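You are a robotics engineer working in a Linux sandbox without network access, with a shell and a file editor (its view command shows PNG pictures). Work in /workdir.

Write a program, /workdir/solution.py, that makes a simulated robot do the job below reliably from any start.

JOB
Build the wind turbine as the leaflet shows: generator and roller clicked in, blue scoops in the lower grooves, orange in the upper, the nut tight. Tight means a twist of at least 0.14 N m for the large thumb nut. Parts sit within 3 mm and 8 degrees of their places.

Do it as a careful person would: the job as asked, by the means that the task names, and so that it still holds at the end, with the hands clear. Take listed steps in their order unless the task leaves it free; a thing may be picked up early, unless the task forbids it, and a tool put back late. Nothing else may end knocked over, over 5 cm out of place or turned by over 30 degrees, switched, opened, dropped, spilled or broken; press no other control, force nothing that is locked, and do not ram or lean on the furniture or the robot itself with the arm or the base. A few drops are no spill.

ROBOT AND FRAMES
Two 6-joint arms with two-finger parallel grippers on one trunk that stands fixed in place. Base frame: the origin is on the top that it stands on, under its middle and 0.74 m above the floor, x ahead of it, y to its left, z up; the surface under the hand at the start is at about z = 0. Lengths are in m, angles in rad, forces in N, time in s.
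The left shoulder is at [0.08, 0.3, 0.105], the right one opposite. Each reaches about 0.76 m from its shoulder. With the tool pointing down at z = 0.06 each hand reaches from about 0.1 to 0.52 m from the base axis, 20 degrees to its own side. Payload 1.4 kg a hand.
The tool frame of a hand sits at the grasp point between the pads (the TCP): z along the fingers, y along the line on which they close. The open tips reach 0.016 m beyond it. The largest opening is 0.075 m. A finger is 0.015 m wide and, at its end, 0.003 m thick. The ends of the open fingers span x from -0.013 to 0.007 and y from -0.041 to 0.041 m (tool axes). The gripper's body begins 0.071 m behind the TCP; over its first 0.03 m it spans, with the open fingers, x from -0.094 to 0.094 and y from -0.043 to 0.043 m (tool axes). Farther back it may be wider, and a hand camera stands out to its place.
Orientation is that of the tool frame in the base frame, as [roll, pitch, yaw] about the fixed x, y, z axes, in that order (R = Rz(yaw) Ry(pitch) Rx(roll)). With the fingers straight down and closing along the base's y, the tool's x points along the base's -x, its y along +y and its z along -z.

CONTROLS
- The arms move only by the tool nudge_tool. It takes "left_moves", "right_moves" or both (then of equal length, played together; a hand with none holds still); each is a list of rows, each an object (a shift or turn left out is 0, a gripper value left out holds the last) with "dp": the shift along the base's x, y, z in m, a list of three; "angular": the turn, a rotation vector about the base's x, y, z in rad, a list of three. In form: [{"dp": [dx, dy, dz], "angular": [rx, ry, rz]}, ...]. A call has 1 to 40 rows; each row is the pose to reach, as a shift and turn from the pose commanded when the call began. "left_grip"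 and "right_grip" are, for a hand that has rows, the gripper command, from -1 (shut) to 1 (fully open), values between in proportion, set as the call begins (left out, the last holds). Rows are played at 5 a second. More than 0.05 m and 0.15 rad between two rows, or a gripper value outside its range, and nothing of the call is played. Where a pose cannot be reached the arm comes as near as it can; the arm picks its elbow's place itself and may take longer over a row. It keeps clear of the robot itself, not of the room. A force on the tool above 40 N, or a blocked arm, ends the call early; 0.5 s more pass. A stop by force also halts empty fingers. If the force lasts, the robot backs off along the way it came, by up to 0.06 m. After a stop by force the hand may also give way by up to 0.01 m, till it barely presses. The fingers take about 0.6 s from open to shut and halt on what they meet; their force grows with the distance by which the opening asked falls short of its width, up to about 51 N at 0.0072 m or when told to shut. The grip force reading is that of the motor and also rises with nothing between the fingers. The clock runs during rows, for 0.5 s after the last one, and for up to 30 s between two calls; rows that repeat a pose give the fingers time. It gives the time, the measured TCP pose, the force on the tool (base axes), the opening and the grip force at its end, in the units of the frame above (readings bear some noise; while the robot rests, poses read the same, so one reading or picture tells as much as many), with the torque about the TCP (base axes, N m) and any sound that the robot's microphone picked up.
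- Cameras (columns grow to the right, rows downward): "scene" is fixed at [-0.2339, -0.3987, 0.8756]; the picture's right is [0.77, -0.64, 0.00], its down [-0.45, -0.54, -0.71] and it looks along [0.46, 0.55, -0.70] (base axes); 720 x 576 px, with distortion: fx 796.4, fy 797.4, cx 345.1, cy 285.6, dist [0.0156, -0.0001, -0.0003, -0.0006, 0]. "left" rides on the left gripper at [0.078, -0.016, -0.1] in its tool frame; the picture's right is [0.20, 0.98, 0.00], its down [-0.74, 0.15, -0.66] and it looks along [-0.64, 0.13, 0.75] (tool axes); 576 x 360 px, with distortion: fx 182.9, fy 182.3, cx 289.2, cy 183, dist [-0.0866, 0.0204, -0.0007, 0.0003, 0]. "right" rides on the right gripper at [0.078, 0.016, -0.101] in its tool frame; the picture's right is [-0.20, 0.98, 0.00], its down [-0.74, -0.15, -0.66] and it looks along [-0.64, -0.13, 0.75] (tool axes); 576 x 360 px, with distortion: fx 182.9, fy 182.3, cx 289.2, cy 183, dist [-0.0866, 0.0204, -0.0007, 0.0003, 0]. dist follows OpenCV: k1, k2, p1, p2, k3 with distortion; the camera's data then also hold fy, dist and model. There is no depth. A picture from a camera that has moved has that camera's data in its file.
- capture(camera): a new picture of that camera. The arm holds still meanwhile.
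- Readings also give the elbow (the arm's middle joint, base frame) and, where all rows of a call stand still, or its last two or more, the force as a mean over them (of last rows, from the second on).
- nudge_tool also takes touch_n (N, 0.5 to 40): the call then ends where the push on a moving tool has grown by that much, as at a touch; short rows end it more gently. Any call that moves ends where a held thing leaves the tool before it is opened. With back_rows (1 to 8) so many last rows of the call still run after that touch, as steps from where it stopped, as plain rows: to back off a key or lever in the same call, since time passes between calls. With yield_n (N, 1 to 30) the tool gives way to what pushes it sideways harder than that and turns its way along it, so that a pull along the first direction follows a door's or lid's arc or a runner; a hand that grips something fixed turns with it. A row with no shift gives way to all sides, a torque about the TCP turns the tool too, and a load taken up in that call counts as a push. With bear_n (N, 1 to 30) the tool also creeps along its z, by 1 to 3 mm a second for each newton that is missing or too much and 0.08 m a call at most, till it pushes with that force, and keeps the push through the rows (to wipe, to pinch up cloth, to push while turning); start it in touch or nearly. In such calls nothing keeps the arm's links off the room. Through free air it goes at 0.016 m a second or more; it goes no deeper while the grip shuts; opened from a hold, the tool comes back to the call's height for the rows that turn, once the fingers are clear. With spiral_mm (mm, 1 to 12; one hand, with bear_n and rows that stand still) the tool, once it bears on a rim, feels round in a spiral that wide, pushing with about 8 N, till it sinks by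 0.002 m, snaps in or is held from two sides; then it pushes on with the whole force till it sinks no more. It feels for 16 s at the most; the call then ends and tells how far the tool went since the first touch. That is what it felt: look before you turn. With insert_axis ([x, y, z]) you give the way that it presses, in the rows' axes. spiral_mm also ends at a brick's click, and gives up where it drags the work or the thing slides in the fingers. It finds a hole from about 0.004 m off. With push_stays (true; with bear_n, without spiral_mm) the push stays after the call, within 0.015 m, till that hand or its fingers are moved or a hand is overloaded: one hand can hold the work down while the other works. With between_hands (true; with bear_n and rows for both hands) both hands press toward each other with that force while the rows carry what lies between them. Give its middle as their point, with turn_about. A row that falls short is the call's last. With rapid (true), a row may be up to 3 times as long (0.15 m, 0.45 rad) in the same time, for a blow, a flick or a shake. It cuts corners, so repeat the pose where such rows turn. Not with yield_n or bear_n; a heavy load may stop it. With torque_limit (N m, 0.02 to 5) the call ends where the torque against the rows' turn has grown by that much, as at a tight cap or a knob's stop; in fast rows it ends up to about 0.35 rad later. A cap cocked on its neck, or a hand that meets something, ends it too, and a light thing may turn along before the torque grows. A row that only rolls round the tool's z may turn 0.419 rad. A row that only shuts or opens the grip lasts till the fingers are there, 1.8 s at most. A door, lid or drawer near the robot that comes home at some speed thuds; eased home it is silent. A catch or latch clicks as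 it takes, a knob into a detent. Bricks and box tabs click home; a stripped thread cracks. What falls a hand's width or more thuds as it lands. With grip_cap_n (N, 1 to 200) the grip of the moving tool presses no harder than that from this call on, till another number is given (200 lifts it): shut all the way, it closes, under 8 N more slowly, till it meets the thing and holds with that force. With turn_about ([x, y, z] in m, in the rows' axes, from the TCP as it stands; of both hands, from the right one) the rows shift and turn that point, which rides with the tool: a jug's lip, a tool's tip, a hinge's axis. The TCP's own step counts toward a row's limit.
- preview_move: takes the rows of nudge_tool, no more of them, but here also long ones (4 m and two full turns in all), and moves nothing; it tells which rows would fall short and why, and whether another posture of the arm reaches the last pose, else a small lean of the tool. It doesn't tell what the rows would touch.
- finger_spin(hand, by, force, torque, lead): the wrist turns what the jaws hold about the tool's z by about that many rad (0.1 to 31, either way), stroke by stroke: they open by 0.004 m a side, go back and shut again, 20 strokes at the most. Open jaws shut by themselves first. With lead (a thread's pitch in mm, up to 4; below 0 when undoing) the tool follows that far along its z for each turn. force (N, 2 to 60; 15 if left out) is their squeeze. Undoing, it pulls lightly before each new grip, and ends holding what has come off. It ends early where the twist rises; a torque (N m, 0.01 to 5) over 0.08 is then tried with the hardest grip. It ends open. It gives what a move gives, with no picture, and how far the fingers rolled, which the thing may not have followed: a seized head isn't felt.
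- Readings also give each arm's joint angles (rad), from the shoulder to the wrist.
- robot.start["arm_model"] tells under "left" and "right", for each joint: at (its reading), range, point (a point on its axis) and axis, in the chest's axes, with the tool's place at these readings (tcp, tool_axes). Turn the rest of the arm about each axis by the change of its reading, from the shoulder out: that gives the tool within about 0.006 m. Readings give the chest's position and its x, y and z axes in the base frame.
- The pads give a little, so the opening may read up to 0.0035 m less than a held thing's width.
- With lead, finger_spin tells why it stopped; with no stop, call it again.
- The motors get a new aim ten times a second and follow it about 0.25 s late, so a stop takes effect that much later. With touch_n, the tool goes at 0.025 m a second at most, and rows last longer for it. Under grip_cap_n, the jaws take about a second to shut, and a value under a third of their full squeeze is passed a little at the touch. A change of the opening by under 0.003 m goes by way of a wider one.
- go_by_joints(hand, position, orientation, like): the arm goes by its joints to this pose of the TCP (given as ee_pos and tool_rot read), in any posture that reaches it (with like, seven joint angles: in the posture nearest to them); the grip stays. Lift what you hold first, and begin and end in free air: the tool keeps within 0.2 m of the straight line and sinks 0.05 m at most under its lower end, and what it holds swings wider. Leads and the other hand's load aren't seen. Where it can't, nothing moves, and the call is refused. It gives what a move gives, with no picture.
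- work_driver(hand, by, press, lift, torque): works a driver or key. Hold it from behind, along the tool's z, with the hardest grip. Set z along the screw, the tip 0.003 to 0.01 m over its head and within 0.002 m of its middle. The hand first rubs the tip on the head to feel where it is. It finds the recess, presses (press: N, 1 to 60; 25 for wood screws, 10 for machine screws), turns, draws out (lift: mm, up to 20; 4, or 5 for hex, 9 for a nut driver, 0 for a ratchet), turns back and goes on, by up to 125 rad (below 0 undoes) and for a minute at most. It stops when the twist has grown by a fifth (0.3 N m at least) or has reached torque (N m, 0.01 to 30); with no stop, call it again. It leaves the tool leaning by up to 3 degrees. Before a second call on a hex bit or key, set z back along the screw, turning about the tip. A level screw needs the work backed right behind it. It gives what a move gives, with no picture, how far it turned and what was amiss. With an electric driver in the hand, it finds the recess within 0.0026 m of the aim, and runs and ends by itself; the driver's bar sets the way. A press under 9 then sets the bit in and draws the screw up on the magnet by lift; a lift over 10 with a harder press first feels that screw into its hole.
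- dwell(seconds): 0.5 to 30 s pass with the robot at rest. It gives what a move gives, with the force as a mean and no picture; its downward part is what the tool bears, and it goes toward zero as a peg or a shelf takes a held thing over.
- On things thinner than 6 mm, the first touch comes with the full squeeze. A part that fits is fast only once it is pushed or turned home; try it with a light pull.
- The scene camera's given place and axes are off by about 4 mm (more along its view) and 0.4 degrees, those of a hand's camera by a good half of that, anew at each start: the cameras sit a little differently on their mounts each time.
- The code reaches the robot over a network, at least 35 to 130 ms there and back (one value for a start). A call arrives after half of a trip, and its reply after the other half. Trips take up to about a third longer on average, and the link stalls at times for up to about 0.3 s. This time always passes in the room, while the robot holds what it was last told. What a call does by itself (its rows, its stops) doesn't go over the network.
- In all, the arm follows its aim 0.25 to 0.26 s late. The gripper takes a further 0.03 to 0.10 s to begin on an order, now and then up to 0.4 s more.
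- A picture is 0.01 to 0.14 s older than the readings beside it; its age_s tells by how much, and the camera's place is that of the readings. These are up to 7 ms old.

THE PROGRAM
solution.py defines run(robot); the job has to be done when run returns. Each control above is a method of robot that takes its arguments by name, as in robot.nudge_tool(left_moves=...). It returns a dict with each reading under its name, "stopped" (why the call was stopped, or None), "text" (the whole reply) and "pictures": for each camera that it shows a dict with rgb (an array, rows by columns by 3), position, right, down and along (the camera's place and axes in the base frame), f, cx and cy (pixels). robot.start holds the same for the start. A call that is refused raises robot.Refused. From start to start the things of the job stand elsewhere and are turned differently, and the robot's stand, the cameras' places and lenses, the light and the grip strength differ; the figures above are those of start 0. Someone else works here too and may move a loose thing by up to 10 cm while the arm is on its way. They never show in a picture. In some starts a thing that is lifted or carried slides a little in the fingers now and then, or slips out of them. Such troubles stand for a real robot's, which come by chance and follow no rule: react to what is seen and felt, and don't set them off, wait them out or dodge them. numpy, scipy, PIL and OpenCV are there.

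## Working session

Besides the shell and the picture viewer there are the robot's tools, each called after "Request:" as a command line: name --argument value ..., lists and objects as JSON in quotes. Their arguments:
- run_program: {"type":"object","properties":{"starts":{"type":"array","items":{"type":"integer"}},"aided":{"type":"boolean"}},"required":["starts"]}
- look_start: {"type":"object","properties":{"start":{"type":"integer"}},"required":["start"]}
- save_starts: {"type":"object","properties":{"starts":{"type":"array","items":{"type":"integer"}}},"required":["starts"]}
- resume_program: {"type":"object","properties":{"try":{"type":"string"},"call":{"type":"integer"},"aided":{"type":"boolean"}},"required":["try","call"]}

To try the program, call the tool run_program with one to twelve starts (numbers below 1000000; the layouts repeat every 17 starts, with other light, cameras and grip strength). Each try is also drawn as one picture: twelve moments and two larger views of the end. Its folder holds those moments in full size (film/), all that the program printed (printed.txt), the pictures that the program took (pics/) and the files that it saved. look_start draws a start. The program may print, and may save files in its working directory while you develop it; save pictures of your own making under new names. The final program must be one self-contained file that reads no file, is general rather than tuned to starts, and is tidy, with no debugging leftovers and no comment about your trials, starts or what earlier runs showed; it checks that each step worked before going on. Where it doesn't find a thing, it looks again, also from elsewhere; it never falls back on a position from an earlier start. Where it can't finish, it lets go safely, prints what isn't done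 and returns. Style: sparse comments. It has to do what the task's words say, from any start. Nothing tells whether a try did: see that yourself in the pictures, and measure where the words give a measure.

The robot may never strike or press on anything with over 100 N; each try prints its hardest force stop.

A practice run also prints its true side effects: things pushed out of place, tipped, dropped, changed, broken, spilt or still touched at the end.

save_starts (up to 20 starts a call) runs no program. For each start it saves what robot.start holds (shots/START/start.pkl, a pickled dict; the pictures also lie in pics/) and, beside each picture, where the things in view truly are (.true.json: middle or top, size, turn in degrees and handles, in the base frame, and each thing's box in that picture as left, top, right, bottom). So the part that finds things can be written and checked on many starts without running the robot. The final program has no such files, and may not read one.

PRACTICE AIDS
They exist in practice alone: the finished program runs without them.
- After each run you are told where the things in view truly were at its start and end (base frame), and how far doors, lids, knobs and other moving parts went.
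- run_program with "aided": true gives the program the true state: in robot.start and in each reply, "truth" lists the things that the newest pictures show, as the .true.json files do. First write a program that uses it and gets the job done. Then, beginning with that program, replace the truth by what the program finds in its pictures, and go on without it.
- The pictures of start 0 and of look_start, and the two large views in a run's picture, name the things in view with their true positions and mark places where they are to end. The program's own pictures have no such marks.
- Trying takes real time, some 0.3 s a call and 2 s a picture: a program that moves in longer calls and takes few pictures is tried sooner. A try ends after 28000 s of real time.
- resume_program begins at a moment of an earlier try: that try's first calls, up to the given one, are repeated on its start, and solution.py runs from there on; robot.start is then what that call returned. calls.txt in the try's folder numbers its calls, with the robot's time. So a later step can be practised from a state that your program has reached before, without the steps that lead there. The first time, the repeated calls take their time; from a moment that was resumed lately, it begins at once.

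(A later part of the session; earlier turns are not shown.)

Request:
run_program --starts '[158,159,160,161,162,163,164,165,166,167,168,169]' --aided true

```text
start 158: the program ran to its end; ended at 423 s after 333 calls; force stops 0; side effects: none; picture: runs/052_start158/film.png
truly, at the start (base frame, m): ball bearing middle [0.409, -0.06, 0.004], turned 112.0 degrees; drive wheel middle [0.34, 0.242, 0.007], turned 34.0 degrees; rotor plate middle [0.475, 0.213, 0.028], turned -90.0 degrees; blue scoop middle [0.191, 0.121, 0.026], turned -56.0 degrees; blue scoop middle [0.285, -0.135, 0.026], turned 180.0 degrees; blue scoop middle [0.293, -0.08, 0.026], turned 140.0 degrees; rotor plate middle [0.46, 0.074, 0.028], turned 36.0 degrees; orange scoop middle [0.265, -0.198, 0.026], turned 124.0 degrees; orange scoop middle [0.143, -0.109, 0.026], turned 52.0 degrees; orange scoop middle [0.236, -0.024, 0.026], turned -28.0 degrees; rotor disc middle [0.383, 0.388, 0.007], turned -58.0 degrees; generator middle [0.257, 0.035, 0.018], turned 121.0 degrees; drive roller middle [0.499, -0.077, 0.006], turned -137.0 degrees; large thumb nut middle [0.368, -0.214, 0.008], turned -47.0 degrees; bumper middle [0.395, -0.305, 0.007], turned -90.0 degrees; axle keeper middle [0.395, -0.36, 0.005], turned -90.0 degrees
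truly, at the end (base frame, m): rotor plate middle [0.475, 0.213, 0.028], turned -90.0 degrees; blue scoop middle [0.191, 0.121, 0.026], turned -56.0 degrees; blue scoop middle [0.285, -0.135, 0.026], turned 180.0 degrees; blue scoop middle [0.213, 0.0, 0.009], turned -71.0 degrees; rotor plate middle [0.345, 0.075, 0.086], turned 28.0 degrees; orange scoop middle [0.265, -0.198, 0.026], turned 124.0 degrees; orange scoop middle [0.143, -0.109, 0.026], turned 52.0 degrees; orange scoop middle [0.237, -0.026, 0.026], turned -22.0 degrees; rotor disc middle [0.383, 0.388, 0.007], turned -58.0 degrees; generator middle [0.345, 0.04, 0.034], turned 97.0 degrees; large thumb nut middle [0.368, -0.214, 0.008], turned -47.0 degrees; wheel axle middle [0.285, -0.41, 0.022], turned -90.0 degrees; buggy chassis middle [0.455, -0.61, 0.028], turned -90.0 degrees; axle keeper middle [0.395, -0.42, 0.005], turned -90.0 degrees; roof panel middle [0.485, -0.788, 0.014], turned -90.0 degrees; wheel axle middle [0.285, -0.33, 0.022], turned -90.0 degrees
The test drop 79 roller from 14 38 216 to 15 35 22 tilt 0
misread roller
The test drop 313 blue from -29 -50 107 to -133 -75 9 tilt 90
Trying again: there is no way to grasp the blue.
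Trying again: there is no way to grasp the blue.
Trying again: there is no way to grasp the blue.
Trying again: there is no way to grasp the blue.
Trying again: there is no way to grasp the blue.
Trying again: there is no way to grasp the blue.
Trying again: there is no way to grasp the blue.
Trying again: there is no way to grasp the blue.
STOPPED there is no way to grasp the blue
real 598 clicks 2
tries grbwp

start 159: the program ran to its end; ended at 201 s after 107 calls; force stops 1, the hardest at 48 N; side effects: none; picture: runs/052_start159/film.png
truly, at the start (base frame, m): ball bearing middle [0.366, -0.088, 0.004], turned -1.0 degrees; drive wheel middle [0.233, 0.041, 0.007], turned 48.0 degrees; rotor plate middle [0.458, 0.365, 0.028], turned 109.0 degrees; blue scoop middle [0.259, 0.329, 0.026], turned 103.0 degrees; blue scoop middle [0.237, 0.265, 0.026], turned 38.0 degrees; blue scoop middle [0.223, 0.153, 0.026], turned -127.0 degrees; rotor plate middle [0.473, 0.187, 0.028], turned -88.0 degrees; orange scoop middle [0.178, -0.149, 0.026], turned -68.0 degrees; orange scoop middle [0.469, 0.037, 0.026], turned 120.0 degrees; orange scoop middle [0.412, 0.012, 0.026], turned 79.0 degrees; rotor disc middle [0.181, 0.463, 0.007], turned 124.0 degrees; generator middle [0.176, 0.282, 0.018], turned -62.0 degrees; drive roller middle [0.309, 0.252, 0.006], turned -118.0 degrees; large thumb nut middle [0.41, -0.152, 0.008], turned 164.0 degrees; axle keeper middle [0.395, -0.32, 0.005], turned -90.0 degrees; axle keeper middle [0.395, -0.26, 0.005], turned -90.0 degrees
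truly, at the end (base frame, m): ball bearing middle [0.366, -0.088, 0.004], turned -1.0 degrees; drive wheel middle [0.233, 0.041, 0.007], turned 48.0 degrees; rotor plate middle [0.458, 0.365, 0.028], turned 109.0 degrees; blue scoop middle [0.259, 0.329, 0.026], turned 103.0 degrees; blue scoop middle [0.237, 0.265, 0.026], turned 38.0 degrees; blue scoop middle [0.223, 0.153, 0.026], turned -127.0 degrees; rotor plate middle [0.473, 0.187, 0.028], turned -88.0 degrees; orange scoop middle [0.178, -0.149, 0.026], turned -68.0 degrees; orange scoop middle [0.469, 0.037, 0.026], turned 120.0 degrees; orange scoop middle [0.412, 0.012, 0.026], turned 79.0 degrees; rotor disc middle [0.181, 0.463, 0.007], turned 124.0 degrees; generator middle [0.345, 0.14, 0.035], turned -150.0 degrees; drive roller middle [0.309, 0.252, 0.006], turned -118.0 degrees; large thumb nut middle [0.41, -0.152, 0.008], turned 164.0 degrees; roof panel middle [0.485, -0.688, 0.014], turned -90.0 degrees; buggy chassis middle [0.455, -0.51, 0.028], turned -90.0 degrees
The test drop 38 generator from -5 -41 38 to -9 -39 36 tilt 4
Trying again: the generator is not where it was.
  [68 t118.3] stopped in row 8 (left hand): the force on the tool passed its limit at 48 N
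Trying again: the fingers missed the generator.
Trying again: there is no way to grasp the generator.
Trying again: there is no way to grasp the generator.
Trying again: there is no way to grasp the generator.
Trying again: there is no way to grasp the generator.
Trying again: there is no way to grasp the generator.
Trying again: there is no way to grasp the generator.
STOPPED there is no way to grasp the generator
real 359 clicks 0
tries

start 160: the program ran to its end; ended at 163 s after 142 calls; force stops 0; side effects: none; picture: runs/052_start160/film.png
truly, at the start (base frame, m): ball bearing middle [0.21, -0.041, 0.004], turned 156.0 degrees; drive wheel middle [0.215, 0.314, 0.007], turned 29.0 degrees; rotor plate middle [0.202, 0.055, 0.028], turned 88.0 degrees; blue scoop middle [0.461, -0.098, 0.026], turned -180.0 degrees; blue scoop middle [0.145, -0.205, 0.026], turned 165.0 degrees; blue scoop middle [0.414, -0.174, 0.026], turned -62.0 degrees; rotor plate middle [0.446, 0.337, 0.028], turned -70.0 degrees; orange scoop middle [0.306, -0.023, 0.026], turned -118.0 degrees; orange scoop middle [0.26, -0.08, 0.026], turned 162.0 degrees; orange scoop middle [0.399, -0.116, 0.026], turned -112.0 degrees; rotor disc middle [0.23, 0.498, 0.007], turned 46.0 degrees; generator middle [0.403, -0.044, 0.018], turned 19.0 degrees; drive roller middle [0.283, -0.161, 0.006], turned -69.0 degrees; large thumb nut middle [0.429, 0.011, 0.008], turned 53.0 degrees; axle keeper middle [0.395, -0.31, 0.005], turned -90.0 degrees; bumper middle [0.395, -0.255, 0.007], turned -90.0 degrees
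truly, at the end (base frame, m): ball bearing middle [0.21, -0.041, 0.004], turned 156.0 degrees; drive wheel middle [0.215, 0.314, 0.007], turned 29.0 degrees; rotor plate middle [0.202, 0.055, 0.028], turned 88.0 degrees; blue scoop middle [0.467, -0.099, 0.026], turned 160.0 degrees; blue scoop middle [0.145, -0.205, 0.026], turned 165.0 degrees; blue scoop middle [0.414, -0.174, 0.026], turned -62.0 degrees; rotor plate middle [0.446, 0.337, 0.028], turned -70.0 degrees; orange scoop middle [0.306, -0.023, 0.026], turned -118.0 degrees; orange scoop middle [0.26, -0.08, 0.026], turned 162.0 degrees; orange scoop middle [0.399, -0.116, 0.026], turned -112.0 degrees; rotor disc middle [0.23, 0.498, 0.007], turned 46.0 degrees; generator middle [0.345, 0.09, 0.034], turned 21.0 degrees; drive roller middle [0.466, -0.091, 0.006], turned 78.0 degrees; large thumb nut middle [0.429, 0.011, 0.008], turned 53.0 degrees; buggy chassis middle [0.455, -0.56, 0.028], turned -90.0 degrees; roof panel middle [0.485, -0.738, 0.014], turned -90.0 degrees
The test drop 38 generator from 59 -169 19 to 53 -162 18 tilt 0
The test drop 116 roller from -1 -123 214 to 124 -212 6 tilt 0
Trying again: there is no way to grasp the roller.
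Trying again: there is no way to grasp the roller.
Trying again: there is no way to grasp the roller.
Trying again: there is no way to grasp the roller.
Trying again: there is no way to grasp the roller.
Trying again: there is no way to grasp the roller.
Trying again: there is no way to grasp the roller.
Trying again: there is no way to grasp the roller.
STOPPED there is no way to grasp the roller
real 265 clicks 1
tries gg

start 161: the program ran to its end; ended at 1859 s after 1144 calls; force stops 0; side effects: none; picture: runs/052_start161/film.png
truly, at the start (base frame, m): ball bearing middle [0.466, 0.047, 0.004], turned -176.0 degrees; drive wheel middle [0.2, 0.172, 0.007], turned -72.0 degrees; rotor plate middle [0.427, 0.401, 0.028], turned -154.0 degrees; blue scoop middle [0.202, -0.145, 0.026], turned 13.0 degrees; blue scoop middle [0.173, 0.102, 0.026], turned 101.0 degrees; blue scoop middle [0.262, -0.064, 0.026], turned -81.0 degrees; rotor plate middle [0.479, 0.254, 0.028], turned -89.0 degrees; orange scoop middle [0.274, 0.225, 0.026], turned 162.0 degrees; orange scoop middle [0.279, 0.051, 0.026], turned -86.0 degrees; orange scoop middle [0.553, -0.094, 0.026], turned 75.0 degrees; rotor disc middle [0.26, 0.584, 0.007], turned 95.0 degrees; generator middle [0.219, 0.271, 0.018], turned -64.0 degrees; drive roller middle [0.434, -0.032, 0.006], turned 81.0 degrees; large thumb nut middle [0.373, 0.057, 0.008], turned -9.0 degrees; axle keeper middle [0.395, -0.27, 0.005], turned -90.0 degrees; axle keeper middle [0.395, -0.21, 0.005], turned -90.0 degrees
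truly, at the end (base frame, m): rotor plate middle [0.345, 0.225, 0.086], turned 150.0 degrees; blue scoop middle [0.314, 0.233, 0.087], turned 150.0 degrees; blue scoop middle [0.354, 0.195, 0.087], turned 89.0 degrees; rotor plate middle [0.345, 0.225, 0.142], turned -34.0 degrees; orange scoop middle [0.275, 0.194, 0.009], turned -180.0 degrees; orange scoop middle [0.375, 0.216, 0.143], turned -34.0 degrees; orange scoop middle [0.322, 0.204, 0.143], turned -156.0 degrees; rotor disc middle [0.26, 0.584, 0.007], turned 95.0 degrees; generator middle [0.345, 0.19, 0.034], turned -148.0 degrees; large thumb nut middle [0.369, 0.06, 0.008], turned -8.0 degrees; roof panel middle [0.485, -0.638, 0.014], turned -90.0 degrees; buggy chassis middle [0.455, -0.46, 0.028], turned -90.0 degrees; wheel axle middle [0.285, -0.26, 0.022], turned -90.0 degrees
slid blue 1.9 8.1 [-0.94 -0.46  3.59  0.52 -1.59  2.03]
Trying again: the blue is not where it was.
The test drop 644 plate from 49 -35 227 to 153 107 28 tilt 0
Trying again: no orange is in sight.
Trying again: the fingers missed the orange.
Trying again: there is no way to grasp the orange.
Trying again: there is no way to grasp the orange.
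Trying again: there is no way to grasp the orange.
Trying again: there is no way to grasp the orange.
Trying again: there is no way to grasp the orange.
Trying again: there is no way to grasp the orange.
Trying again: there is no way to grasp the orange.
STOPPED there is no way to grasp the orange
real 1942 clicks 2
tries grbwpbbbbpoo

start 162: the program ran to its end; ended at 175 s after 144 calls; force stops 0; side effects: none; picture: runs/052_start162/film.png
truly, at the start (base frame, m): ball bearing middle [0.045, -0.144, 0.004], turned -17.0 degrees; drive wheel middle [0.301, 0.207, 0.007], turned 81.0 degrees; rotor plate middle [0.201, -0.018, 0.028], turned -133.0 degrees; blue scoop middle [0.184, -0.154, 0.026], turned -151.0 degrees; blue scoop middle [0.43, 0.15, 0.026], turned 175.0 degrees; blue scoop middle [0.371, -0.174, 0.026], turned -178.0 degrees; rotor plate middle [0.471, 0.041, 0.028], turned -95.0 degrees; orange scoop middle [0.255, -0.19, 0.026], turned -43.0 degrees; orange scoop middle [0.431, -0.159, 0.026], turned -163.0 degrees; orange scoop middle [0.324, -0.267, 0.026], turned 76.0 degrees; rotor disc middle [0.462, 0.359, 0.007], turned 175.0 degrees; generator middle [0.203, 0.192, 0.018], turned -117.0 degrees; drive roller middle [0.447, -0.216, 0.006], turned 164.0 degrees; large thumb nut middle [0.355, -0.078, 0.008], turned 43.0 degrees; bumper middle [0.395, -0.305, 0.007], turned -90.0 degrees; axle keeper middle [0.395, -0.36, 0.005], turned -90.0 degrees
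truly, at the end (base frame, m): ball bearing middle [0.045, -0.144, 0.004], turned -17.0 degrees; drive wheel middle [0.301, 0.207, 0.007], turned 81.0 degrees; rotor plate middle [0.138, 0.029, 0.028], turned -137.0 degrees; blue scoop middle [0.184, -0.154, 0.026], turned -151.0 degrees; blue scoop middle [0.43, 0.15, 0.026], turned 175.0 degrees; blue scoop middle [0.371, -0.174, 0.026], turned -178.0 degrees; rotor plate middle [0.471, 0.041, 0.028], turned -95.0 degrees; orange scoop middle [0.255, -0.19, 0.026], turned -43.0 degrees; orange scoop middle [0.431, -0.159, 0.026], turned -163.0 degrees; orange scoop middle [0.324, -0.267, 0.026], turned 76.0 degrees; rotor disc middle [0.462, 0.359, 0.007], turned 175.0 degrees; generator middle [0.345, 0.04, 0.034], turned 142.0 degrees; drive roller middle [0.447, -0.216, 0.006], turned 164.0 degrees; large thumb nut middle [0.355, -0.078, 0.008], turned 43.0 degrees; turbine leaflet middle [0.651, 0.069, 0.133], turned -89.0 degrees; wheel axle middle [0.285, -0.41, 0.022], turned -90.0 degrees
The test drop 38 generator from -142 87 90 to -157 91 14 tilt 90
misread blue
Trying again: there is no free way for the arm.
Trying again: there is no free way for the arm.
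Trying again: there is no free way for the arm.
Trying again: there is no free way for the arm.
Trying again: there is no free way for the arm.
Trying again: there is no free way for the arm.
Trying again: there is no free way for the arm.
Trying again: there is no free way for the arm.
Trying again: there is no free way for the arm.
STOPPED there is no free way for the arm
The left arm stays where it is: there is no free way for the arm.
real 347 clicks 1
tries g

start 163: the program ran to its end; ended at 1525 s after 1105 calls; force stops 0; side effects: none; picture: runs/052_start163/film.png
truly, at the start (base frame, m): drive wheel middle [0.216, 0.35, 0.007], turned -20.0 degrees; rotor plate middle [0.359, 0.274, 0.028], turned -18.0 degrees; blue scoop middle [0.419, -0.044, 0.026], turned 16.0 degrees; blue scoop middle [0.264, -0.007, 0.026], turned 111.0 degrees; blue scoop middle [0.305, -0.087, 0.026], turned -70.0 degrees; rotor plate middle [0.154, 0.062, 0.028], turned 143.0 degrees; orange scoop middle [0.391, -0.167, 0.026], turned 158.0 degrees; orange scoop middle [0.203, 0.191, 0.026], turned -178.0 degrees; orange scoop middle [0.276, -0.168, 0.026], turned -106.0 degrees; rotor disc middle [0.337, 0.47, 0.007], turned 152.0 degrees; generator middle [0.254, -0.097, 0.018], turned -101.0 degrees; drive roller middle [0.453, -0.089, 0.006], turned -58.0 degrees; large thumb nut middle [0.398, 0.117, 0.008], turned 33.0 degrees; solar battery middle [0.421, -0.268, 0.011], turned 90.0 degrees; axle keeper middle [0.345, -0.31, 0.005], turned -90.0 degrees; cell rest middle [0.445, -0.268, 0.003], turned -90.0 degrees
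truly, at the end (base frame, m): rotor plate middle [0.295, 0.125, 0.142], turned -29.0 degrees; blue scoop middle [0.265, 0.131, 0.087], turned 151.0 degrees; blue scoop middle [0.305, 0.095, 0.087], turned -90.0 degrees; rotor plate middle [0.295, 0.125, 0.086], turned 151.0 degrees; orange scoop middle [0.274, 0.101, 0.143], turned -151.0 degrees; orange scoop middle [0.286, 0.154, 0.143], turned 91.0 degrees; orange scoop middle [0.326, 0.118, 0.143], turned -30.0 degrees; rotor disc middle [0.295, 0.125, 0.177], turned 77.0 degrees; generator middle [0.295, 0.09, 0.034], turned 6.0 degrees; large thumb nut middle [0.295, 0.125, 0.192], turned 107.0 degrees; buggy chassis middle [0.405, -0.56, 0.028], turned -90.0 degrees; roof panel middle [0.435, -0.738, 0.014], turned -90.0 degrees; wheel axle middle [0.235, -0.36, 0.022], turned -90.0 degrees; wheel axle middle [0.235, -0.28, 0.022], turned -90.0 degrees; buggy leaflet middle [0.594, -0.56, 0.133], turned -90.0 degrees; twin cell holder middle [0.44, -0.36, 0.009], turned -90.0 degrees
misread roller
Trying again: the roller is not where it was.
misread roller
Trying again: the roller is not where it was.
The test drop 377 blue from 2 -199 38 to 24 -129 9 tilt 90
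misread blue
Trying again: the blue is not where it was.
The test drop 680 orange from -83 50 114 to -242 -42 9 tilt 90
Trying again: the fingers missed the orange.
The test drop 849 disc from 46 347 32 to 42 347 7 tilt 0
The test drop 921 nut from 61 52 212 to 141 60 8 tilt 0
Trying again: the nut is not where it was.
  [1101 t1518.4] left hand out of reach, approached as far as the arm can: row 1 (row 1: t
real 1547 clicks 2
tries grbbwpbbbpooodn

start 164: the program ran to its end; ended at 1151 s after 956 calls; force stops 2, the hardest at 42 N; side effects: none; picture: runs/052_start164/film.png
truly, at the start (base frame, m): ball bearing middle [0.168, -0.128, 0.004], turned -171.0 degrees; drive wheel middle [0.468, 0.233, 0.007], turned -30.0 degrees; rotor plate middle [0.292, 0.331, 0.028], turned -81.0 degrees; blue scoop middle [0.433, -0.004, 0.026], turned 94.0 degrees; blue scoop middle [0.274, 0.179, 0.026], turned 147.0 degrees; blue scoop middle [0.22, -0.049, 0.026], turned -76.0 degrees; rotor plate middle [0.449, 0.122, 0.028], turned 4.0 degrees; orange scoop middle [0.299, -0.016, 0.026], turned 34.0 degrees; orange scoop middle [0.391, 0.237, 0.026], turned -16.0 degrees; orange scoop middle [0.37, -0.146, 0.026], turned 36.0 degrees; rotor disc middle [0.388, 0.508, 0.007], turned -139.0 degrees; generator middle [0.322, 0.043, 0.018], turned 35.0 degrees; drive roller middle [0.246, 0.063, 0.006], turned 169.0 degrees; large thumb nut middle [0.21, 0.234, 0.008], turned 124.0 degrees; axle keeper middle [0.395, -0.32, 0.005], turned -90.0 degrees; axle keeper middle [0.395, -0.26, 0.005], turned -90.0 degrees
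truly, at the end (base frame, m): rotor plate middle [0.293, 0.332, 0.028], turned -80.0 degrees; blue scoop middle [0.204, 0.133, 0.009], turned 41.0 degrees; blue scoop middle [0.314, 0.181, 0.087], turned 151.0 degrees; blue scoop middle [0.355, 0.145, 0.087], turned -88.0 degrees; rotor plate middle [0.345, 0.175, 0.086], turned 32.0 degrees; orange scoop middle [0.299, -0.016, 0.026], turned 34.0 degrees; orange scoop middle [0.396, 0.23, 0.026], turned -35.0 degrees; orange scoop middle [0.37, -0.146, 0.026], turned 36.0 degrees; rotor disc middle [0.388, 0.508, 0.007], turned -139.0 degrees; generator middle [0.345, 0.14, 0.034], turned 95.0 degrees; large thumb nut middle [0.21, 0.234, 0.008], turned 124.0 degrees; roof panel middle [0.485, -0.688, 0.014], turned -90.0 degrees; buggy chassis middle [0.455, -0.51, 0.028], turned -90.0 degrees; panel rest middle [0.485, -0.688, 0.006], turned -90.0 degrees; wheel axle middle [0.285, -0.31, 0.022], turned -90.0 degrees
slid blue 12.6 18.8 [-0.9  -0.73  1.48  3.02 -1.65  1.9 ]
The test drop 302 blue from 24 62 137 to 12 160 11 tilt 90
  [350 t454.3] stopped (left hand): the force on the tool passed its limit at 42 N (the re
Trying again: there is no room to put down the blue.
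The test drop 507 blue from 38 23 80 to 37 34 92 tilt 172
Trying again: the blue is not where it was.
  [583 t749.2] stopped (left hand): the force on the tool passed its limit at 42 N (the re
Trying again: the blue could not be brought within reach.
Trying again: the blue is not where it was.
Trying again: the blue is not where it was.
Trying again: the blue is not where it was.
Trying again: the blue is not where it was.
STOPPED the blue is not where it was
real 1179 clicks 2
tries grbwpbb

start 165: the program ran to its end; ended at 1234 s after 887 calls; force stops 0; side effects: none; picture: runs/052_start165/film.png
truly, at the start (base frame, m): ball bearing middle [0.157, 0.087, 0.004], turned -126.0 degrees; drive wheel middle [0.193, 0.208, 0.007], turned -169.0 degrees; rotor plate middle [0.437, 0.386, 0.028], turned -51.0 degrees; blue scoop middle [0.209, 0.053, 0.026], turned -97.0 degrees; blue scoop middle [0.394, -0.016, 0.026], turned 95.0 degrees; blue scoop middle [0.409, -0.094, 0.026], turned 96.0 degrees; rotor plate middle [0.476, 0.19, 0.028], turned -89.0 degrees; orange scoop middle [0.347, 0.047, 0.026], turned -40.0 degrees; orange scoop middle [0.499, 0.032, 0.026], turned 163.0 degrees; orange scoop middle [0.201, -0.099, 0.026], turned 34.0 degrees; rotor disc middle [0.277, 0.539, 0.007], turned -2.0 degrees; generator middle [0.332, -0.014, 0.018], turned -165.0 degrees; drive roller middle [0.08, 0.034, 0.006], turned -80.0 degrees; large thumb nut middle [0.313, -0.107, 0.008], turned -164.0 degrees; axle keeper middle [0.395, -0.32, 0.005], turned -90.0 degrees; axle keeper middle [0.395, -0.26, 0.005], turned -90.0 degrees
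truly, at the end (base frame, m): rotor plate middle [0.345, 0.175, 0.142], turned -35.0 degrees; blue scoop middle [0.353, 0.144, 0.087], turned -94.0 degrees; blue scoop middle [0.316, 0.184, 0.087], turned 147.0 degrees; rotor plate middle [0.345, 0.175, 0.086], turned -93.0 degrees; orange scoop middle [0.375, 0.164, 0.143], turned -35.0 degrees; orange scoop middle [0.322, 0.154, 0.143], turned -155.0 degrees; rotor disc middle [0.345, 0.175, 0.177], turned -68.0 degrees; generator middle [0.345, 0.14, 0.034], turned -148.0 degrees; drive roller middle [0.345, 0.14, 0.048], turned 1.0 degrees; large thumb nut middle [0.345, 0.175, 0.192], turned -98.0 degrees; roof panel middle [0.485, -0.688, 0.014], turned -90.0 degrees; buggy chassis middle [0.455, -0.51, 0.028], turned -90.0 degrees
The test drop 41 generator from -59 -160 83 to -28 -203 18 tilt 0
The test drop 177 bearing from -189 -86 18 to -190 -84 4 tilt 0
The test drop 244 wheel from -30 60 240 to -36 143 7 tilt 0
The test drop 447 blue from 34 -191 18 to 30 -183 26 tilt 0
askew 5 2.0
The test drop 558 orange from 38 -67 152 to 38 -68 42 tilt 0
real 1286 clicks 2
tries grbwpbbbpooodn

start 166: the program ran to its end; ended at 1375 s after 994 calls; force stops 0; side effects: none; picture: runs/052_start166/film.png
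truly, at the start (base frame, m): ball bearing middle [0.393, 0.048, 0.004], turned -120.0 degrees; drive wheel middle [0.162, 0.321, 0.007], turned 36.0 degrees; rotor plate middle [0.416, 0.316, 0.028], turned -100.0 degrees; blue scoop middle [0.12, -0.093, 0.026], turned -34.0 degrees; blue scoop middle [0.315, 0.289, 0.026], turned 88.0 degrees; blue scoop middle [0.397, -0.071, 0.026], turned 16.0 degrees; rotor plate middle [0.463, 0.159, 0.028], turned 149.0 degrees; orange scoop middle [0.493, -0.142, 0.026], turned 133.0 degrees; orange scoop middle [0.249, -0.022, 0.026], turned 80.0 degrees; orange scoop middle [0.311, 0.003, 0.026], turned -64.0 degrees; rotor disc middle [0.45, 0.509, 0.007], turned -24.0 degrees; generator middle [0.221, 0.129, 0.018], turned 176.0 degrees; drive roller middle [0.338, -0.074, 0.006], turned -144.0 degrees; large thumb nut middle [0.241, 0.251, 0.008], turned -105.0 degrees; axle keeper middle [0.395, -0.32, 0.005], turned -90.0 degrees; axle keeper middle [0.395, -0.26, 0.005], turned -90.0 degrees
truly, at the end (base frame, m): rotor plate middle [0.345, 0.175, 0.086], turned -90.0 degrees; blue scoop middle [0.315, 0.182, 0.087], turned 150.0 degrees; blue scoop middle [0.354, 0.145, 0.087], turned -91.0 degrees; rotor plate middle [0.345, 0.175, 0.142], turned 90.0 degrees; orange scoop middle [0.324, 0.153, 0.143], turned -152.0 degrees; rotor disc middle [0.345, 0.175, 0.177], turned -73.0 degrees; generator middle [0.345, 0.14, 0.034], turned 176.0 degrees; large thumb nut middle [0.345, 0.175, 0.192], turned -28.0 degrees; roof panel middle [0.485, -0.688, 0.014], turned -90.0 degrees; buggy chassis middle [0.455, -0.51, 0.028], turned -90.0 degrees; wheel axle middle [0.285, -0.31, 0.022], turned -90.0 degrees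; axle keeper middle [0.395, -0.32, 0.005], turned -90.0 degrees
misread blue
The test drop 39 generator from -125 -45 20 to -128 -49 18 tilt 0
The test drop 105 roller from -6 -253 49 to -11 -254 6 tilt 0
The test drop 214 wheel from -50 225 37 to -54 222 7 tilt 0
The test drop 493 plate from 117 -20 98 to 108 -23 28 tilt 0
The test drop 566 orange from -83 -37 162 to -127 -195 9 tilt 90
misread orange
Trying again: the orange is not where it was.
Trying again: there is no room to put down the orange.
Trying again: the orange is not where it was.
slid orange 7.4 13.4 [-0.94 -0.13 -0.79 -2.53 -0.08 -2.16]
real 1433 clicks 2
tries grbwpbbbpooodn

start 167: the program ran to its end; ended at 456 s after 353 calls; force stops 0; side effects: none; picture: runs/052_start167/film.png
truly, at the start (base frame, m): ball bearing middle [0.418, -0.199, 0.004], turned -91.0 degrees; drive wheel middle [0.239, 0.244, 0.007], turned 17.0 degrees; rotor plate middle [0.413, 0.257, 0.028], turned -92.0 degrees; blue scoop middle [0.076, -0.03, 0.026], turned -94.0 degrees; blue scoop middle [0.131, -0.001, 0.026], turned -60.0 degrees; blue scoop middle [0.232, -0.066, 0.026], turned -56.0 degrees; rotor plate middle [0.421, 0.119, 0.028], turned -90.0 degrees; orange scoop middle [0.336, -0.106, 0.026], turned -120.0 degrees; orange scoop middle [0.222, 0.05, 0.026], turned -149.0 degrees; orange scoop middle [0.204, 0.128, 0.026], turned 99.0 degrees; rotor disc middle [0.222, 0.364, 0.007], turned 26.0 degrees; generator middle [0.07, 0.077, 0.018], turned -138.0 degrees; drive roller middle [0.155, 0.212, 0.006], turned 68.0 degrees; large thumb nut middle [0.434, -0.077, 0.008], turned 84.0 degrees; solar battery middle [0.421, -0.268, 0.011], turned 90.0 degrees; axle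 keeper middle [0.345, -0.31, 0.005], turned -90.0 degrees
truly, at the end (base frame, m): rotor plate middle [0.295, 0.125, 0.086], turned -91.0 degrees; blue scoop middle [0.076, -0.03, 0.026], turned -94.0 degrees; blue scoop middle [0.316, 0.147, 0.087], turned 30.0 degrees; blue scoop middle [0.271, 0.016, 0.009], turned 79.0 degrees; rotor plate middle [0.454, 0.355, 0.028], turned -96.0 degrees; orange scoop middle [0.336, -0.106, 0.026], turned -120.0 degrees; orange scoop middle [0.222, 0.05, 0.026], turned -149.0 degrees; orange scoop middle [0.204, 0.128, 0.026], turned 99.0 degrees; rotor disc middle [0.222, 0.364, 0.007], turned 26.0 degrees; generator middle [0.295, 0.09, 0.034], turned -174.0 degrees; large thumb nut middle [0.434, -0.077, 0.008], turned 84.0 degrees; buggy chassis middle [0.405, -0.56, 0.028], turned -90.0 degrees; roof panel middle [0.435, -0.738, 0.014], turned -90.0 degrees; wheel axle middle [0.235, -0.36, 0.022], turned -90.0 degrees; axle keeper middle [0.345, -0.37, 0.005], turned -90.0 degrees; wheel axle middle [0.235, -0.28, 0.022], turned -90.0 degrees
Trying again: the wheel is not where it was.
The test drop 216 plate from 21 22 224 to 150 210 34 tilt 7
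The test drop 331 blue from -5 -43 80 to -24 -107 9 tilt 90
Trying again: the blue is not where it was.
Trying again: there is no way to grasp the blue.
Trying again: there is no way to grasp the blue.
Trying again: there is no way to grasp the blue.
Trying again: there is no way to grasp the blue.
Trying again: there is no way to grasp the blue.
Trying again: there is no way to grasp the blue.
Trying again: there is no way to grasp the blue.
STOPPED there is no way to grasp the blue
real 695 clicks 2
tries grbwpb

start 168: the program ran to its end; ended at 1657 s after 1521 calls; force stops 0; side effects: none; picture: runs/052_start168/film.png
truly, at the start (base frame, m): ball bearing middle [0.3, 0.137, 0.004], turned 80.0 degrees; drive wheel middle [0.231, 0.145, 0.007], turned -42.0 degrees; rotor plate middle [0.397, 0.545, 0.028], turned 98.0 degrees; blue scoop middle [0.621, 0.004, 0.026], turned 168.0 degrees; blue scoop middle [0.407, 0.054, 0.026], turned 68.0 degrees; blue scoop middle [0.248, 0.248, 0.026], turned 162.0 degrees; rotor plate middle [0.468, 0.295, 0.028], turned -66.0 degrees; orange scoop middle [0.162, 0.28, 0.026], turned -37.0 degrees; orange scoop middle [0.259, 0.346, 0.026], turned 114.0 degrees; orange scoop middle [0.513, 0.086, 0.026], turned -106.0 degrees; rotor disc middle [0.177, 0.465, 0.007], turned 164.0 degrees; generator middle [0.161, 0.334, 0.018], turned -68.0 degrees; drive roller middle [0.371, -0.011, 0.006], turned -159.0 degrees; large thumb nut middle [0.346, 0.076, 0.008], turned 60.0 degrees; axle keeper middle [0.395, -0.22, 0.005], turned -90.0 degrees; buggy chassis middle [0.455, -0.41, 0.028], turned -90.0 degrees
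truly, at the end (base frame, m): rotor plate middle [0.345, 0.275, 0.086], turned 31.0 degrees; blue scoop middle [0.621, 0.004, 0.026], turned 168.0 degrees; blue scoop middle [0.315, 0.282, 0.087], turned 149.0 degrees; blue scoop middle [0.213, 0.149, 0.009], turned -134.0 degrees; rotor plate middle [0.468, 0.295, 0.028], turned -66.0 degrees; orange scoop middle [0.162, 0.28, 0.026], turned -37.0 degrees; orange scoop middle [0.259, 0.346, 0.026], turned 114.0 degrees; orange scoop middle [0.513, 0.086, 0.026], turned -106.0 degrees; rotor disc middle [0.177, 0.465, 0.007], turned 164.0 degrees; generator middle [0.345, 0.24, 0.034], turned -164.0 degrees; large thumb nut middle [0.346, 0.076, 0.008], turned 60.0 degrees; roof panel middle [0.485, -0.588, 0.014], turned -90.0 degrees; panel rest middle [0.485, -0.588, 0.006], turned -90.0 degrees; buggy chassis middle [0.455, -0.41, 0.028], turned -90.0 degrees
The test drop 131 roller from 20 -278 31 to 17 -271 6 tilt 0
The test drop 334 blue from -107 -48 88 to -169 -117 9 tilt 90
The test drop 437 blue from -76 -44 80 to -96 -75 9 tilt 90
Trying again: the blue could not be brought within reach.
Trying again: the blue could not be brought within reach.
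Trying again: the blue could not be brought within reach.
Trying again: the blue could not be brought within reach.
Trying again: the blue could not be brought within reach.
Trying again: the blue could not be brought within reach.
Trying again: the blue could not be brought within reach.
Trying again: the blue could not be brought within reach.
STOPPED the blue could not be brought within reach
real 1535 clicks 2
tries gggggrbwpb

start 169: the program ran to its end; ended at 1640 s after 1425 calls; force stops 0; side effects: none; picture: runs/052_start169/film.png
truly, at the start (base frame, m): ball bearing middle [0.208, 0.478, 0.004], turned -49.0 degrees; drive wheel middle [0.44, 0.743, 0.007], turned -159.0 degrees; rotor plate middle [0.438, 0.615, 0.028], turned -87.0 degrees; blue scoop middle [0.366, 0.33, 0.026], turned -96.0 degrees; blue scoop middle [0.292, 0.329, 0.026], turned -30.0 degrees; blue scoop middle [0.444, 0.318, 0.026], turned -82.0 degrees; rotor plate middle [0.48, 0.49, 0.028], turned -87.0 degrees; orange scoop middle [0.307, 0.378, 0.026], turned 29.0 degrees; orange scoop middle [0.269, 0.217, 0.026], turned 30.0 degrees; orange scoop middle [0.431, 0.166, 0.026], turned -49.0 degrees; rotor disc middle [0.168, 0.655, 0.007], turned -27.0 degrees; generator middle [0.161, 0.381, 0.018], turned -114.0 degrees; drive roller middle [0.133, 0.165, 0.006], turned 36.0 degrees; large thumb nut middle [0.331, 0.227, 0.008], turned 137.0 degrees; buggy chassis middle [0.455, -0.21, 0.028], turned -90.0 degrees; roof panel middle [0.485, -0.388, 0.014], turned -90.0 degrees
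truly, at the end (base frame, m): rotor plate middle [0.345, 0.475, 0.142], turned -151.0 degrees; blue scoop middle [0.354, 0.445, 0.087], turned -91.0 degrees; blue scoop middle [0.315, 0.482, 0.087], turned 150.0 degrees; rotor plate middle [0.345, 0.475, 0.086], turned -90.0 degrees; orange scoop middle [0.307, 0.378, 0.026], turned 29.0 degrees; orange scoop middle [0.324, 0.453, 0.143], turned -151.0 degrees; orange scoop middle [0.169, 0.525, 0.009], turned -25.0 degrees; rotor disc middle [0.168, 0.655, 0.007], turned -27.0 degrees; generator middle [0.345, 0.44, 0.034], turned 126.0 degrees; large thumb nut middle [0.331, 0.227, 0.008], turned 137.0 degrees
The test drop 525 orange from -47 -16 186 to -125 75 9 tilt 90
Trying again: the orange is not where it was.
slid orange 15.3 21.5 [-0.07  0.21  0.03 -0.03 -0.01  0.39]
The test drop 627 orange from 89 11 145 to -58 194 9 tilt 90
Trying again: the orange is too near the robot for this grasp.
Trying again: the orange is too near the robot for this grasp.
Trying again: the orange is too near the robot for this grasp.
Trying again: the orange could not be brought within reach.
Trying again: the orange could not be brought within reach.
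Trying again: the orange could not be brought within reach.
Trying again: the orange could not be brought within reach.
Trying again: the orange could not be brought within reach.
STOPPED the orange could not be brought within reach
real 1580 clicks 2
tries grbbbwpbbbpo
```

```bash
cd /workdir; for r in 168 169 164; do echo "== $r"; awk '/The test drop (437|627|302)/{p=1} p' runs/052_start$r/v.txt | grep -v "every row" | head -34 | cut -c1-170; done
```

```text
== 168
The test drop 437 blue from -76 -44 80 to -96 -75 9 tilt 90
Trying again: the blue slipped out of the fingers.
  [440] found blue [255. 163.  21.] (2.8 -5.9 3.1 86.6 tilt 90/90.9)
plan blue 13.5 left [255. 163.] tilt 91 arc 8 spot [234. 126.  18.]
   sink 2.5 2.4 3.1 0.2 3.6
closed [-0.12 -0.7  -0.6 ] gap 34.4
  [459 t555.8] look (810, 868) 2.5s ODD generator(3.5 -5.5 -0) plate(3.4 -5.2 -0.6 -1.2)
   sink 2.3 2.4 3.1 1.2 2.4 5.3
  [470 t567.9] look (405, 436) 0.8s ODD generator(3.5 -5.4 -0) plate(3.4 -5.2 -0.6 -1.2)
plan blue 13.1 left [234. 125.] tilt 89 arc 5 spot [234. 126.  18.]
   sink 1.2 2.8 1.9 2.4 2.6
closed [-0.8  -1.51 -0.42] gap 34.8
   sink 1.9 2.4 2.8 2.3 2.1 3.3 3.2 9.2
  [503 t600.9] look (404, 440) 0.5s ODD plate(3.4 -5 -0.5 -1.2)
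plan blue 13.1 left [234. 125.] tilt 89 arc 4 spot [234. 126.  18.]
   sink 2.6 2.3 2.5 2.2 2.8
closed [-0.   -0.55 -0.52] gap 34.8
  [519 t617.7] look (470, 549) 1.9s ODD generator(3.5 -5.3 -0.1)
   sink 2.1 2.8 2.5 2.7 5.3
  [532 t630.7] look (498, 597) 1.0s ODD generator(3.6 -5.3 -0.1)
plan blue 13.1 left [234. 125.] tilt 89 arc 5 spot [234. 126.  18.]
   sink 1.9 1.1 1.7 2.3 3.0
closed [-1.04 -1.72 -1.03] gap 34.4
   sink 1.7 2.3 2.6 2.1 4.5 3.9 10.4
  [563 t661.6] look (398, 440) 0.7s ODD plate(3.4 -4.9 -0.4 -1.2)
Trying again: the blue could not be brought within reach.
plan blue 13.1 left [234. 126.] tilt 89 arc 4 spot [234. 126.  18.]
   sink 1.3 2.0 3.0 2.6 3.3
closed [-0.6  -0.04 -0.9 ] gap 34.8
   sink -1.8 -0.5 1.0 2.1 3.7 5.3
  [593 t691.8] look (428, 470) 0.4s ODD plate(3.5 -4.8 -0.3 -1.3)
plan blue 13.1 left [234. 124.] tilt 89 arc 5 spot [234. 126.  18.]
   sink 2.4 2.1 2.5 3.2 2.3
closed [-0.29 -1.1  -1.04] gap 34.8
== 169
The test drop 627 orange from 89 11 145 to -58 194 9 tilt 90
Trying again: the orange slipped out of the fingers.
  [630] found orange [272. 692.  22.] (-2 -3 5.1 -99.6 tilt 90/88.4)
plan orange 13.7 left [272. 692.] tilt 88 arc -5 spot [177. 551.  18.]
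   sink 0.5 -0.6 0.7 1.9 -0.5 1.7 2.4
closed [-0.58 -0.24 -2.32] gap 34.6
   sink -0.1 1.0 2.6 2.8 4.9
  [661 t837.6] look (355, 406) 0.6s ODD generator(-1.9 1.3 -0.3) plate(-2.3 1.4 -1.2 -0.2 tilt 0/0.8)
plan orange 2.2 left [176. 552.] tilt 51 arc -5 spot [166. 527.  -1.]
  [666 t844.9] left hand would fall short: row 1 (row 1: the arm would meet the robot's body; short by 0.013 m and 0.017 rad; no clear posture reaches the last pose from 
Trying again: the orange is too near the robot for this grasp.
plan orange 7.0 left [177. 553.] tilt 50 arc -6 spot [166. 527.  -1.]
  [671 t849.2] left hand would fall short: row 1 (row 1: the arm would meet the robot's body; short by 0.013 m and 0.0 rad; no clear posture reaches the last pose from he
Trying again: the orange is too near the robot for this grasp.
plan orange 11.7 left [177. 553.] tilt 50 arc -6 spot [166. 527.  -1.]
  [676 t853.4] left hand would fall short: row 1 (row 1: the arm would meet the robot's body; short by 0.01 m and 0.0 rad; no clear posture reaches the last pose from her
Trying again: the orange is too near the robot for this grasp.
plan orange 13.8 left [177. 552.] tilt 110 arc -4 spot [177. 551.  18.]
   sink 1.8 -0.2 0.7 1.8 1.8
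closed [ 0.07 -0.18 -1.1 ] gap 34.4
   sink 1.9 0.7 2.0 1.5 3.9 5.7
plan orange 13.9 left [176. 550.] tilt 111 arc -3 spot [177. 551.  18.]
   sink 0.6 2.8 1.5 2.2 1.3
closed [ 0.62  0.2  -0.33] gap 34.6
   sink 1.0 0.5 1.5 4.2 4.6 4.8 6.0
plan orange 13.9 left [176. 550.] tilt 111 arc -4 spot [177. 551.  18.]
   sink 0.6 2.2 1.4 1.2 2.4
closed [-0.15 -0.03 -0.53] gap 34.6
   sink 1.6 0.7 1.4 3.7 5.3 4.5 5.4
plan orange 13.9 left [176. 550.] tilt 111 arc -4 spot [177. 551.  18.]
   sink 2.5 1.4 2.0 2.6 1.4
closed [ 0.02 -0.23 -0.32] gap 34.4
   sink 1.4 1.4 1.2 1.5 3.4 4.6
Trying again: the orange could not be brought within reach.
== 164
The test drop 302 blue from 24 62 137 to 12 160 11 tilt 90
Trying again: the blue slipped out of the fingers.
  [305 t403.5] look (1136, 1260) 1.8s ODD orange(-12 0.5 0 10.3)
  [305] found blue [324. 346.   4.] (-7.4 -2.8 2.4 -84.8 tilt 90/89.0)
plan blue 14.6 left [368. 318.] tilt 91 arc 44 spot [455. 335.  -0.]
   sink 2.5 2.5 3.3 4.6 9.1 10.3
closed [-0.77  1.95  1.57] gap 35.4
  [323 t425.2] look (540, 683) 0.6s ODD plate(-5.9 -4.1 0 -1.1)
   sink 2.5 4.7 8.8 9.3 11.8
plan blue 2.2 left [454. 335.] tilt 50 arc 130 spot [429. 332.  -1.]
  [345 t449.8] look (206, 275) 0.4s ODD plate(-4.2 0 0 -0.6)
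  [350 t454.3] stopped (left hand): the force on the tool passed its limit at 42 N (the readings are from after the stop); the commanded pose is now the measured one
   sink 20.2 20.9 25.4 31.4 14.7
closed [6.6  0.22 2.67] gap 33.5
  [354 t459.7] look (212, 256) 1.1s ODD plate(-4.2 0 0 -0.6)
Trying again: there is no room to put down the blue.
   sink 3.7 3.5 4.6 6.7 5.5 7.6
  [369 t488.8] look (559, 626) 0.7s ODD blue(32.1 -35.7 16 158.5 tilt 86/0.0)
  [369] found blue [214. 397.  19.] (-5 0.1 2 67.6 tilt 86/85.8)
plan blue 2.1 left [255. 366.] tilt 54 arc 2 spot [369. 327.  -1.]
  [373] found plate [289. 332.   0.] (-4.2 0.4 0 0.4)
   sink 1.8 2.4 3.0 1.9 2.2
closed [-0.06 -0.21  0.02] gap 34.5
   sink 3.4 2.9 4.0 3.6 2.4 3.1
plan blue 2.5 left [209. -52.] tilt 7 arc 18 spot None
   sink 2.2 1.6 2.5 2.2 3.2
closed [ 0.21  0.1  -0.57] gap 4.3
[422] blue lined off -0.6 0.9 11.5 | err 0.7 0.8 0.8 | foot 71 tilt 0 (0.2) | F 4.9 -5.1 4.4
   sink -2.5 -0.2 1.9 2.2 3.2 2.0 2.7 2.5 2.0 1.7 1.9 3.3 5.3 5.7 7.8
[438] blue entered off 0.8 -0.4 -0.4 | err 0.8 -0.4 -0 | foot 60 tilt 0 (0.6) | F -3 1.6 -0.8
let go blue False [ 0.07  0.01  0.25  0.21  0.7  -0.61]
[443] done blue est 0.5 -30.2 60.5 lean 0.5 0.1 | err -0.3 0 -0.6 | z 61 113 yaw -90.0 tilt 0
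SAVED s6 at call 443 t584.6
plan blue 2.6 left [276. 186.] tilt 40 arc -6 spot None
```

```bash
cd /workdir && for r in "161 644" "167 331" "162 38" "159 38"; do set -- $r; echo "== $1"; awk "/The test drop $2/{p=1} p" runs/052_start$1/v.txt | grep -v "every row\|SAVED\|sink\|lined\|let go\|closed" | head -$([ $1 = 161 ] && echo 40 || echo 20) | cut -c1-150; done
```

```text
== 161
The test drop 644 plate from 49 -35 227 to 153 107 28 tilt 0
Trying again: the plate slipped out of the fingers.
  [647] found plate [485. 330.   0.] (-6.4 -1.4 0 0.6)
plan plate 1.7 left [485. 330.] tilt 37 arc 0 spot None
[682] plate entered off -0 0.6 73.9 | err 0.1 -0.3 -0 | foot 187 tilt 1 (0.3) | F 3.3 -1.4 4.1
[688] plate lowered off -0.7 -0.2 0.3 | err -0.5 -0.1 -0.6 | foot 114 tilt 1 (0.4) | F 3.1 0.2 3.6
[692] done plate est -0.2 -0.1 113.4 lean -0.3 -0.1 | err -0.3 -0.2 -0.6 | z 114 170 yaw -31.0 tilt 0
  [746 t1055.0] look (307, 355) 0.9s ODD blue(-6.5 -3 -0 -1.3 tilt 0/0.7)
plan orange 2.6 left [264.  49.] tilt 20 arc 7 spot None
[806] orange entered off 0.9 -0.5 -0.3 | err -0.5 -1.6 -0.7 | foot 116 tilt 1 (0.8) | F -3.7 1.5 -1.5
[811] done orange est 24.8 -17 117.7 lean 0.1 -1.1 | err -0.6 0.3 0.8 | z 117 169 yaw -35.0 tilt 0
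  [843 t1244.7] look (311, 343) 0.7s ODD orange(-7.4 -0.9 1 8 tilt 0/1.4)
  [846 t1250.0] look (266, 301) 0.8s ODD orange(-7.4 -0.9 1 8.1 tilt 0/1.4)
  [849 t1257.2] look (110, 110) 0.3s ODD plate(-6.9 -1.7 -0.5 -0.5)
  [865 t1292.4] look (277, 313) 1.0s ODD blue(-6.1 -2.6 -0 -2 tilt 0/0.7)
plan orange 6.1 left [556. -97.] tilt 50 arc 56 spot [289. -28.   0.]
  [901 t1363.2] look (688, 793) 1.7s ODD wheel(-6.6 -1.4 0)
  [914 t1377.9] look (221, 248) 0.3s ODD plate(-6.6 -2.5 -0.7 -1.5) blue(-7.4 -1.3 -0.1 -179.4 tilt 180/0.2) plate(-6.9 -1.8 -0.5 -0.6) orange(-7.4 -0
  [922 t1390.6] look (358, 448) 0.7s ODD blue(-7.4 -1.3 -0.2 -179.4 tilt 180/0.3)
  [946 t1456.7] look (312, 346) 0.8s ODD orange(-7.4 -0.9 0.4 8.9)
  [949 t1462.5] look (275, 308) 0.8s ODD orange(-7.4 -0.9 0.4 8.9)
  [968 t1504.4] look (340, 377) 0.7s ODD blue(-6.1 -2.8 -0.1 -2.1 tilt 0/0.7)
plan orange 1.3 left [293. -30.] tilt 30 arc -14 spot None
[1026] orange entered off 0.2 -0.4 -0.2 | err -0.2 0.1 0 | foot 116 tilt 1 (0.6) | F -0.6 -0.4 3.3
[1031] done orange est -27.1 -13.1 117.2 lean 0.9 0.1 | err -0.2 -0.4 0.2 | z 117 169 yaw -157.0 tilt 0
  [1063 t1696.1] look (338, 365) 0.8s ODD orange(-7.2 -0.9 0.3 9.6)
  [1069 t1708.7] look (110, 110) 0.4s ODD plate(-6.6 -2 -0.5 0.4)
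  [1085 t1744.2] look (289, 322) 1.0s ODD blue(-6 -3 -0 -2.3 tilt 0/0.7)
Trying again: no orange is in sight.
  [1108] found orange [255. 160.  23.] (-7.4 -6.1 5.8 90 tilt 90/89.9)
plan orange 16.5 left [255. 160.] tilt 110 arc 7 spot [218. 111.  18.]
  [1117 t1812.0] look (83, 160) 0.5s ODD baseNone blue(-7.8 -6.2 1.1 7.4 tilt 1/0.3) plate(-6.5 -2 -0.5 7.3) orange(-2.8 -5 0.3 6.6 tilt 0/0.6)
  [1128 t1824.2] look (305, 414) 2.1s ODD plate(-6.5 -2 -0.5 -0.7) orange(-17.1 -2.9 1.4 95.1 tilt 90/89.5)
  [1128] found orange [270. 220.  22.] (-8.3 -0.2 4.3 -93.1 tilt 90/91.1)
Trying again: the fingers missed the orange.
Trying again: there is no way to grasp the orange.
  [1130 t1824.2] look (305, 416) 1.3s ODD plate(-6.5 -2 -0.5 -0.7)
  [1130] found orange [270. 167.  19.] (-7.3 -1.4 0.2 -84 tilt 90/91.4)
Trying again: there is no way to grasp the orange.
  [1132 t1824.2] look (317, 416) 1.3s ODD plate(-6.5 -2 -0.5 -0.7)
== 167
The test drop 331 blue from -5 -43 80 to -24 -107 9 tilt 90
Trying again: the blue slipped out of the fingers.
  [334] found blue [242.  17.  25.] (-3.7 -5.3 7.5 106.9 tilt 90/88.1)
plan blue 15.0 left [293.   6.] tilt 92 arc -3 spot [124.  62.  18.]
Trying again: the blue is not where it was.
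Trying again: there is no way to grasp the blue.
  [340] found blue [297.  10.  19.] (0.7 -0.4 1.5 -85.2 tilt 90/89.6)
Trying again: there is no way to grasp the blue.
  [342] found blue [244.  20.  23.] (-1.3 -0.6 4.3 -71.2 tilt 90/90.8)
Trying again: there is no way to grasp the blue.
  [344] found blue [297.  10.  19.] (0.8 -0.6 1 -92.3 tilt 90/90.1)
Trying again: there is no way to grasp the blue.
  [346] found blue [297.  10.  20.] (0.5 -0.6 2.2 -73.5 tilt 90/89.2)
Trying again: there is no way to grasp the blue.
  [348] found blue [297.  10.  20.] (0.3 -1.3 2.5 62.9 tilt 90/88.9)
Trying again: there is no way to grasp the blue.
  [350] found blue [297.  10.  19.] (0.4 -1.4 1.8 75.4 tilt 90/89.2)
Trying again: there is no way to grasp the blue.
  [352] found blue [298.  10.  19.] (1.1 -0.5 0.8 -83.4 tilt 90/89.5)
STOPPED there is no way to grasp the blue
== 162
The test drop 38 generator from -142 87 90 to -157 91 14 tilt 90
Trying again: the generator slipped out of the fingers.
  [41] found generator [217. 159.  13.] (8.5 3 -1.5 tilt 90/90.2)
plan generator 13.2 left [217. 159.] tilt 90 arc 1 spot [232.  95.  13.]
plan generator 3.0 left [235.  99.] tilt 51 arc 1 spot [217. 108.   3.]
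  [77 t93.5] look (445, 517) 0.6s ODD plate(68.9 -47.2 0 4)
  [82 t99.4] look (482, 537) 0.9s ODD plate(68.9 -47.2 0 4)
misread blue
  [82] found blue [ 203. -174.   -0.] (10 -18 -0 -132.5)
  [86 t112.2] look (1359, 1441) 1.0s ODD blue(10 -18 -0 -132.4)
  [86] found blue [ 186. -148.    0.] (6.1 -1.8 0 -0)
plan generator 2.1 left [220. 108.] tilt 0 arc 120 spot None
  [104] found plate [144.  29.  -0.] (5.7 0.2 0 -0.1)
  [138 t170.1] heard: snap
[140] generator entered off -0.1 -0.7 -1.2 | err -0 -0.6 -1.7 | foot 16 tilt 0 (0.3) | F 3 -3.4 4.9
[144] done generator est -0.2 -35.3 16.4 lean -0.1 -0 | err -0.2 -0.3 -0.1 | z 16 51 yaw 142.0 tilt 0
plan roller 10.4 right [ 454. -217.] tilt 20 arc -96 spot [229. -63.   0.]
Trying again: there is no free way for the arm.
plan roller 10.4 right [ 454. -217.] tilt 20 arc -96 spot [229. -63.   0.]
Trying again: there is no free way for the arm.
== 159
The test drop 38 generator from -5 -41 38 to -9 -39 36 tilt 4
Trying again: the generator slipped out of the fingers.
  [47] found generator [354. 141.  20.] (7.7 2.5 2.4 tilt 0/8.3)
plan generator 2.9 left [354. 141.] tilt 0 arc -24 spot None
  [55 t92.1] look (678, 810) 1.7s ODD generator(10.5 -0.9 -1.1 tilt 0/15.4)
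Trying again: the generator is not where it was.
plan generator 13.3 left [356. 134.] tilt 50 arc -60 spot [343.  17.   0.]
  [68 t118.3] stopped in row 8 (left hand): the force on the tool passed its limit at 48 N (the readings are from after the stop); the commanded pose 
Trying again: the fingers missed the generator.
Trying again: there is no way to grasp the generator.
  [90] found generator [355. 139.  19.] (8.5 1.6 1.5 tilt 0/11.0)
Trying again: there is no way to grasp the generator.
  [92] found generator [355. 139.  20.] (7.6 2.2 2.5 tilt 0/12.2)
Trying again: there is no way to grasp the generator.
  [94] found generator [354. 141.  19.] (7.6 2.2 1.9 tilt 0/6.4)
Trying again: there is no way to grasp the generator.
  [96] found generator [353. 141.  21.] (6.6 2.5 3.1 tilt 0/8.5)
Trying again: there is no way to grasp the generator.
  [98] found generator [350. 145.  23.] (3.7 3.8 5.3 tilt 0/6.5)
Trying again: there is no way to grasp the generator.
```

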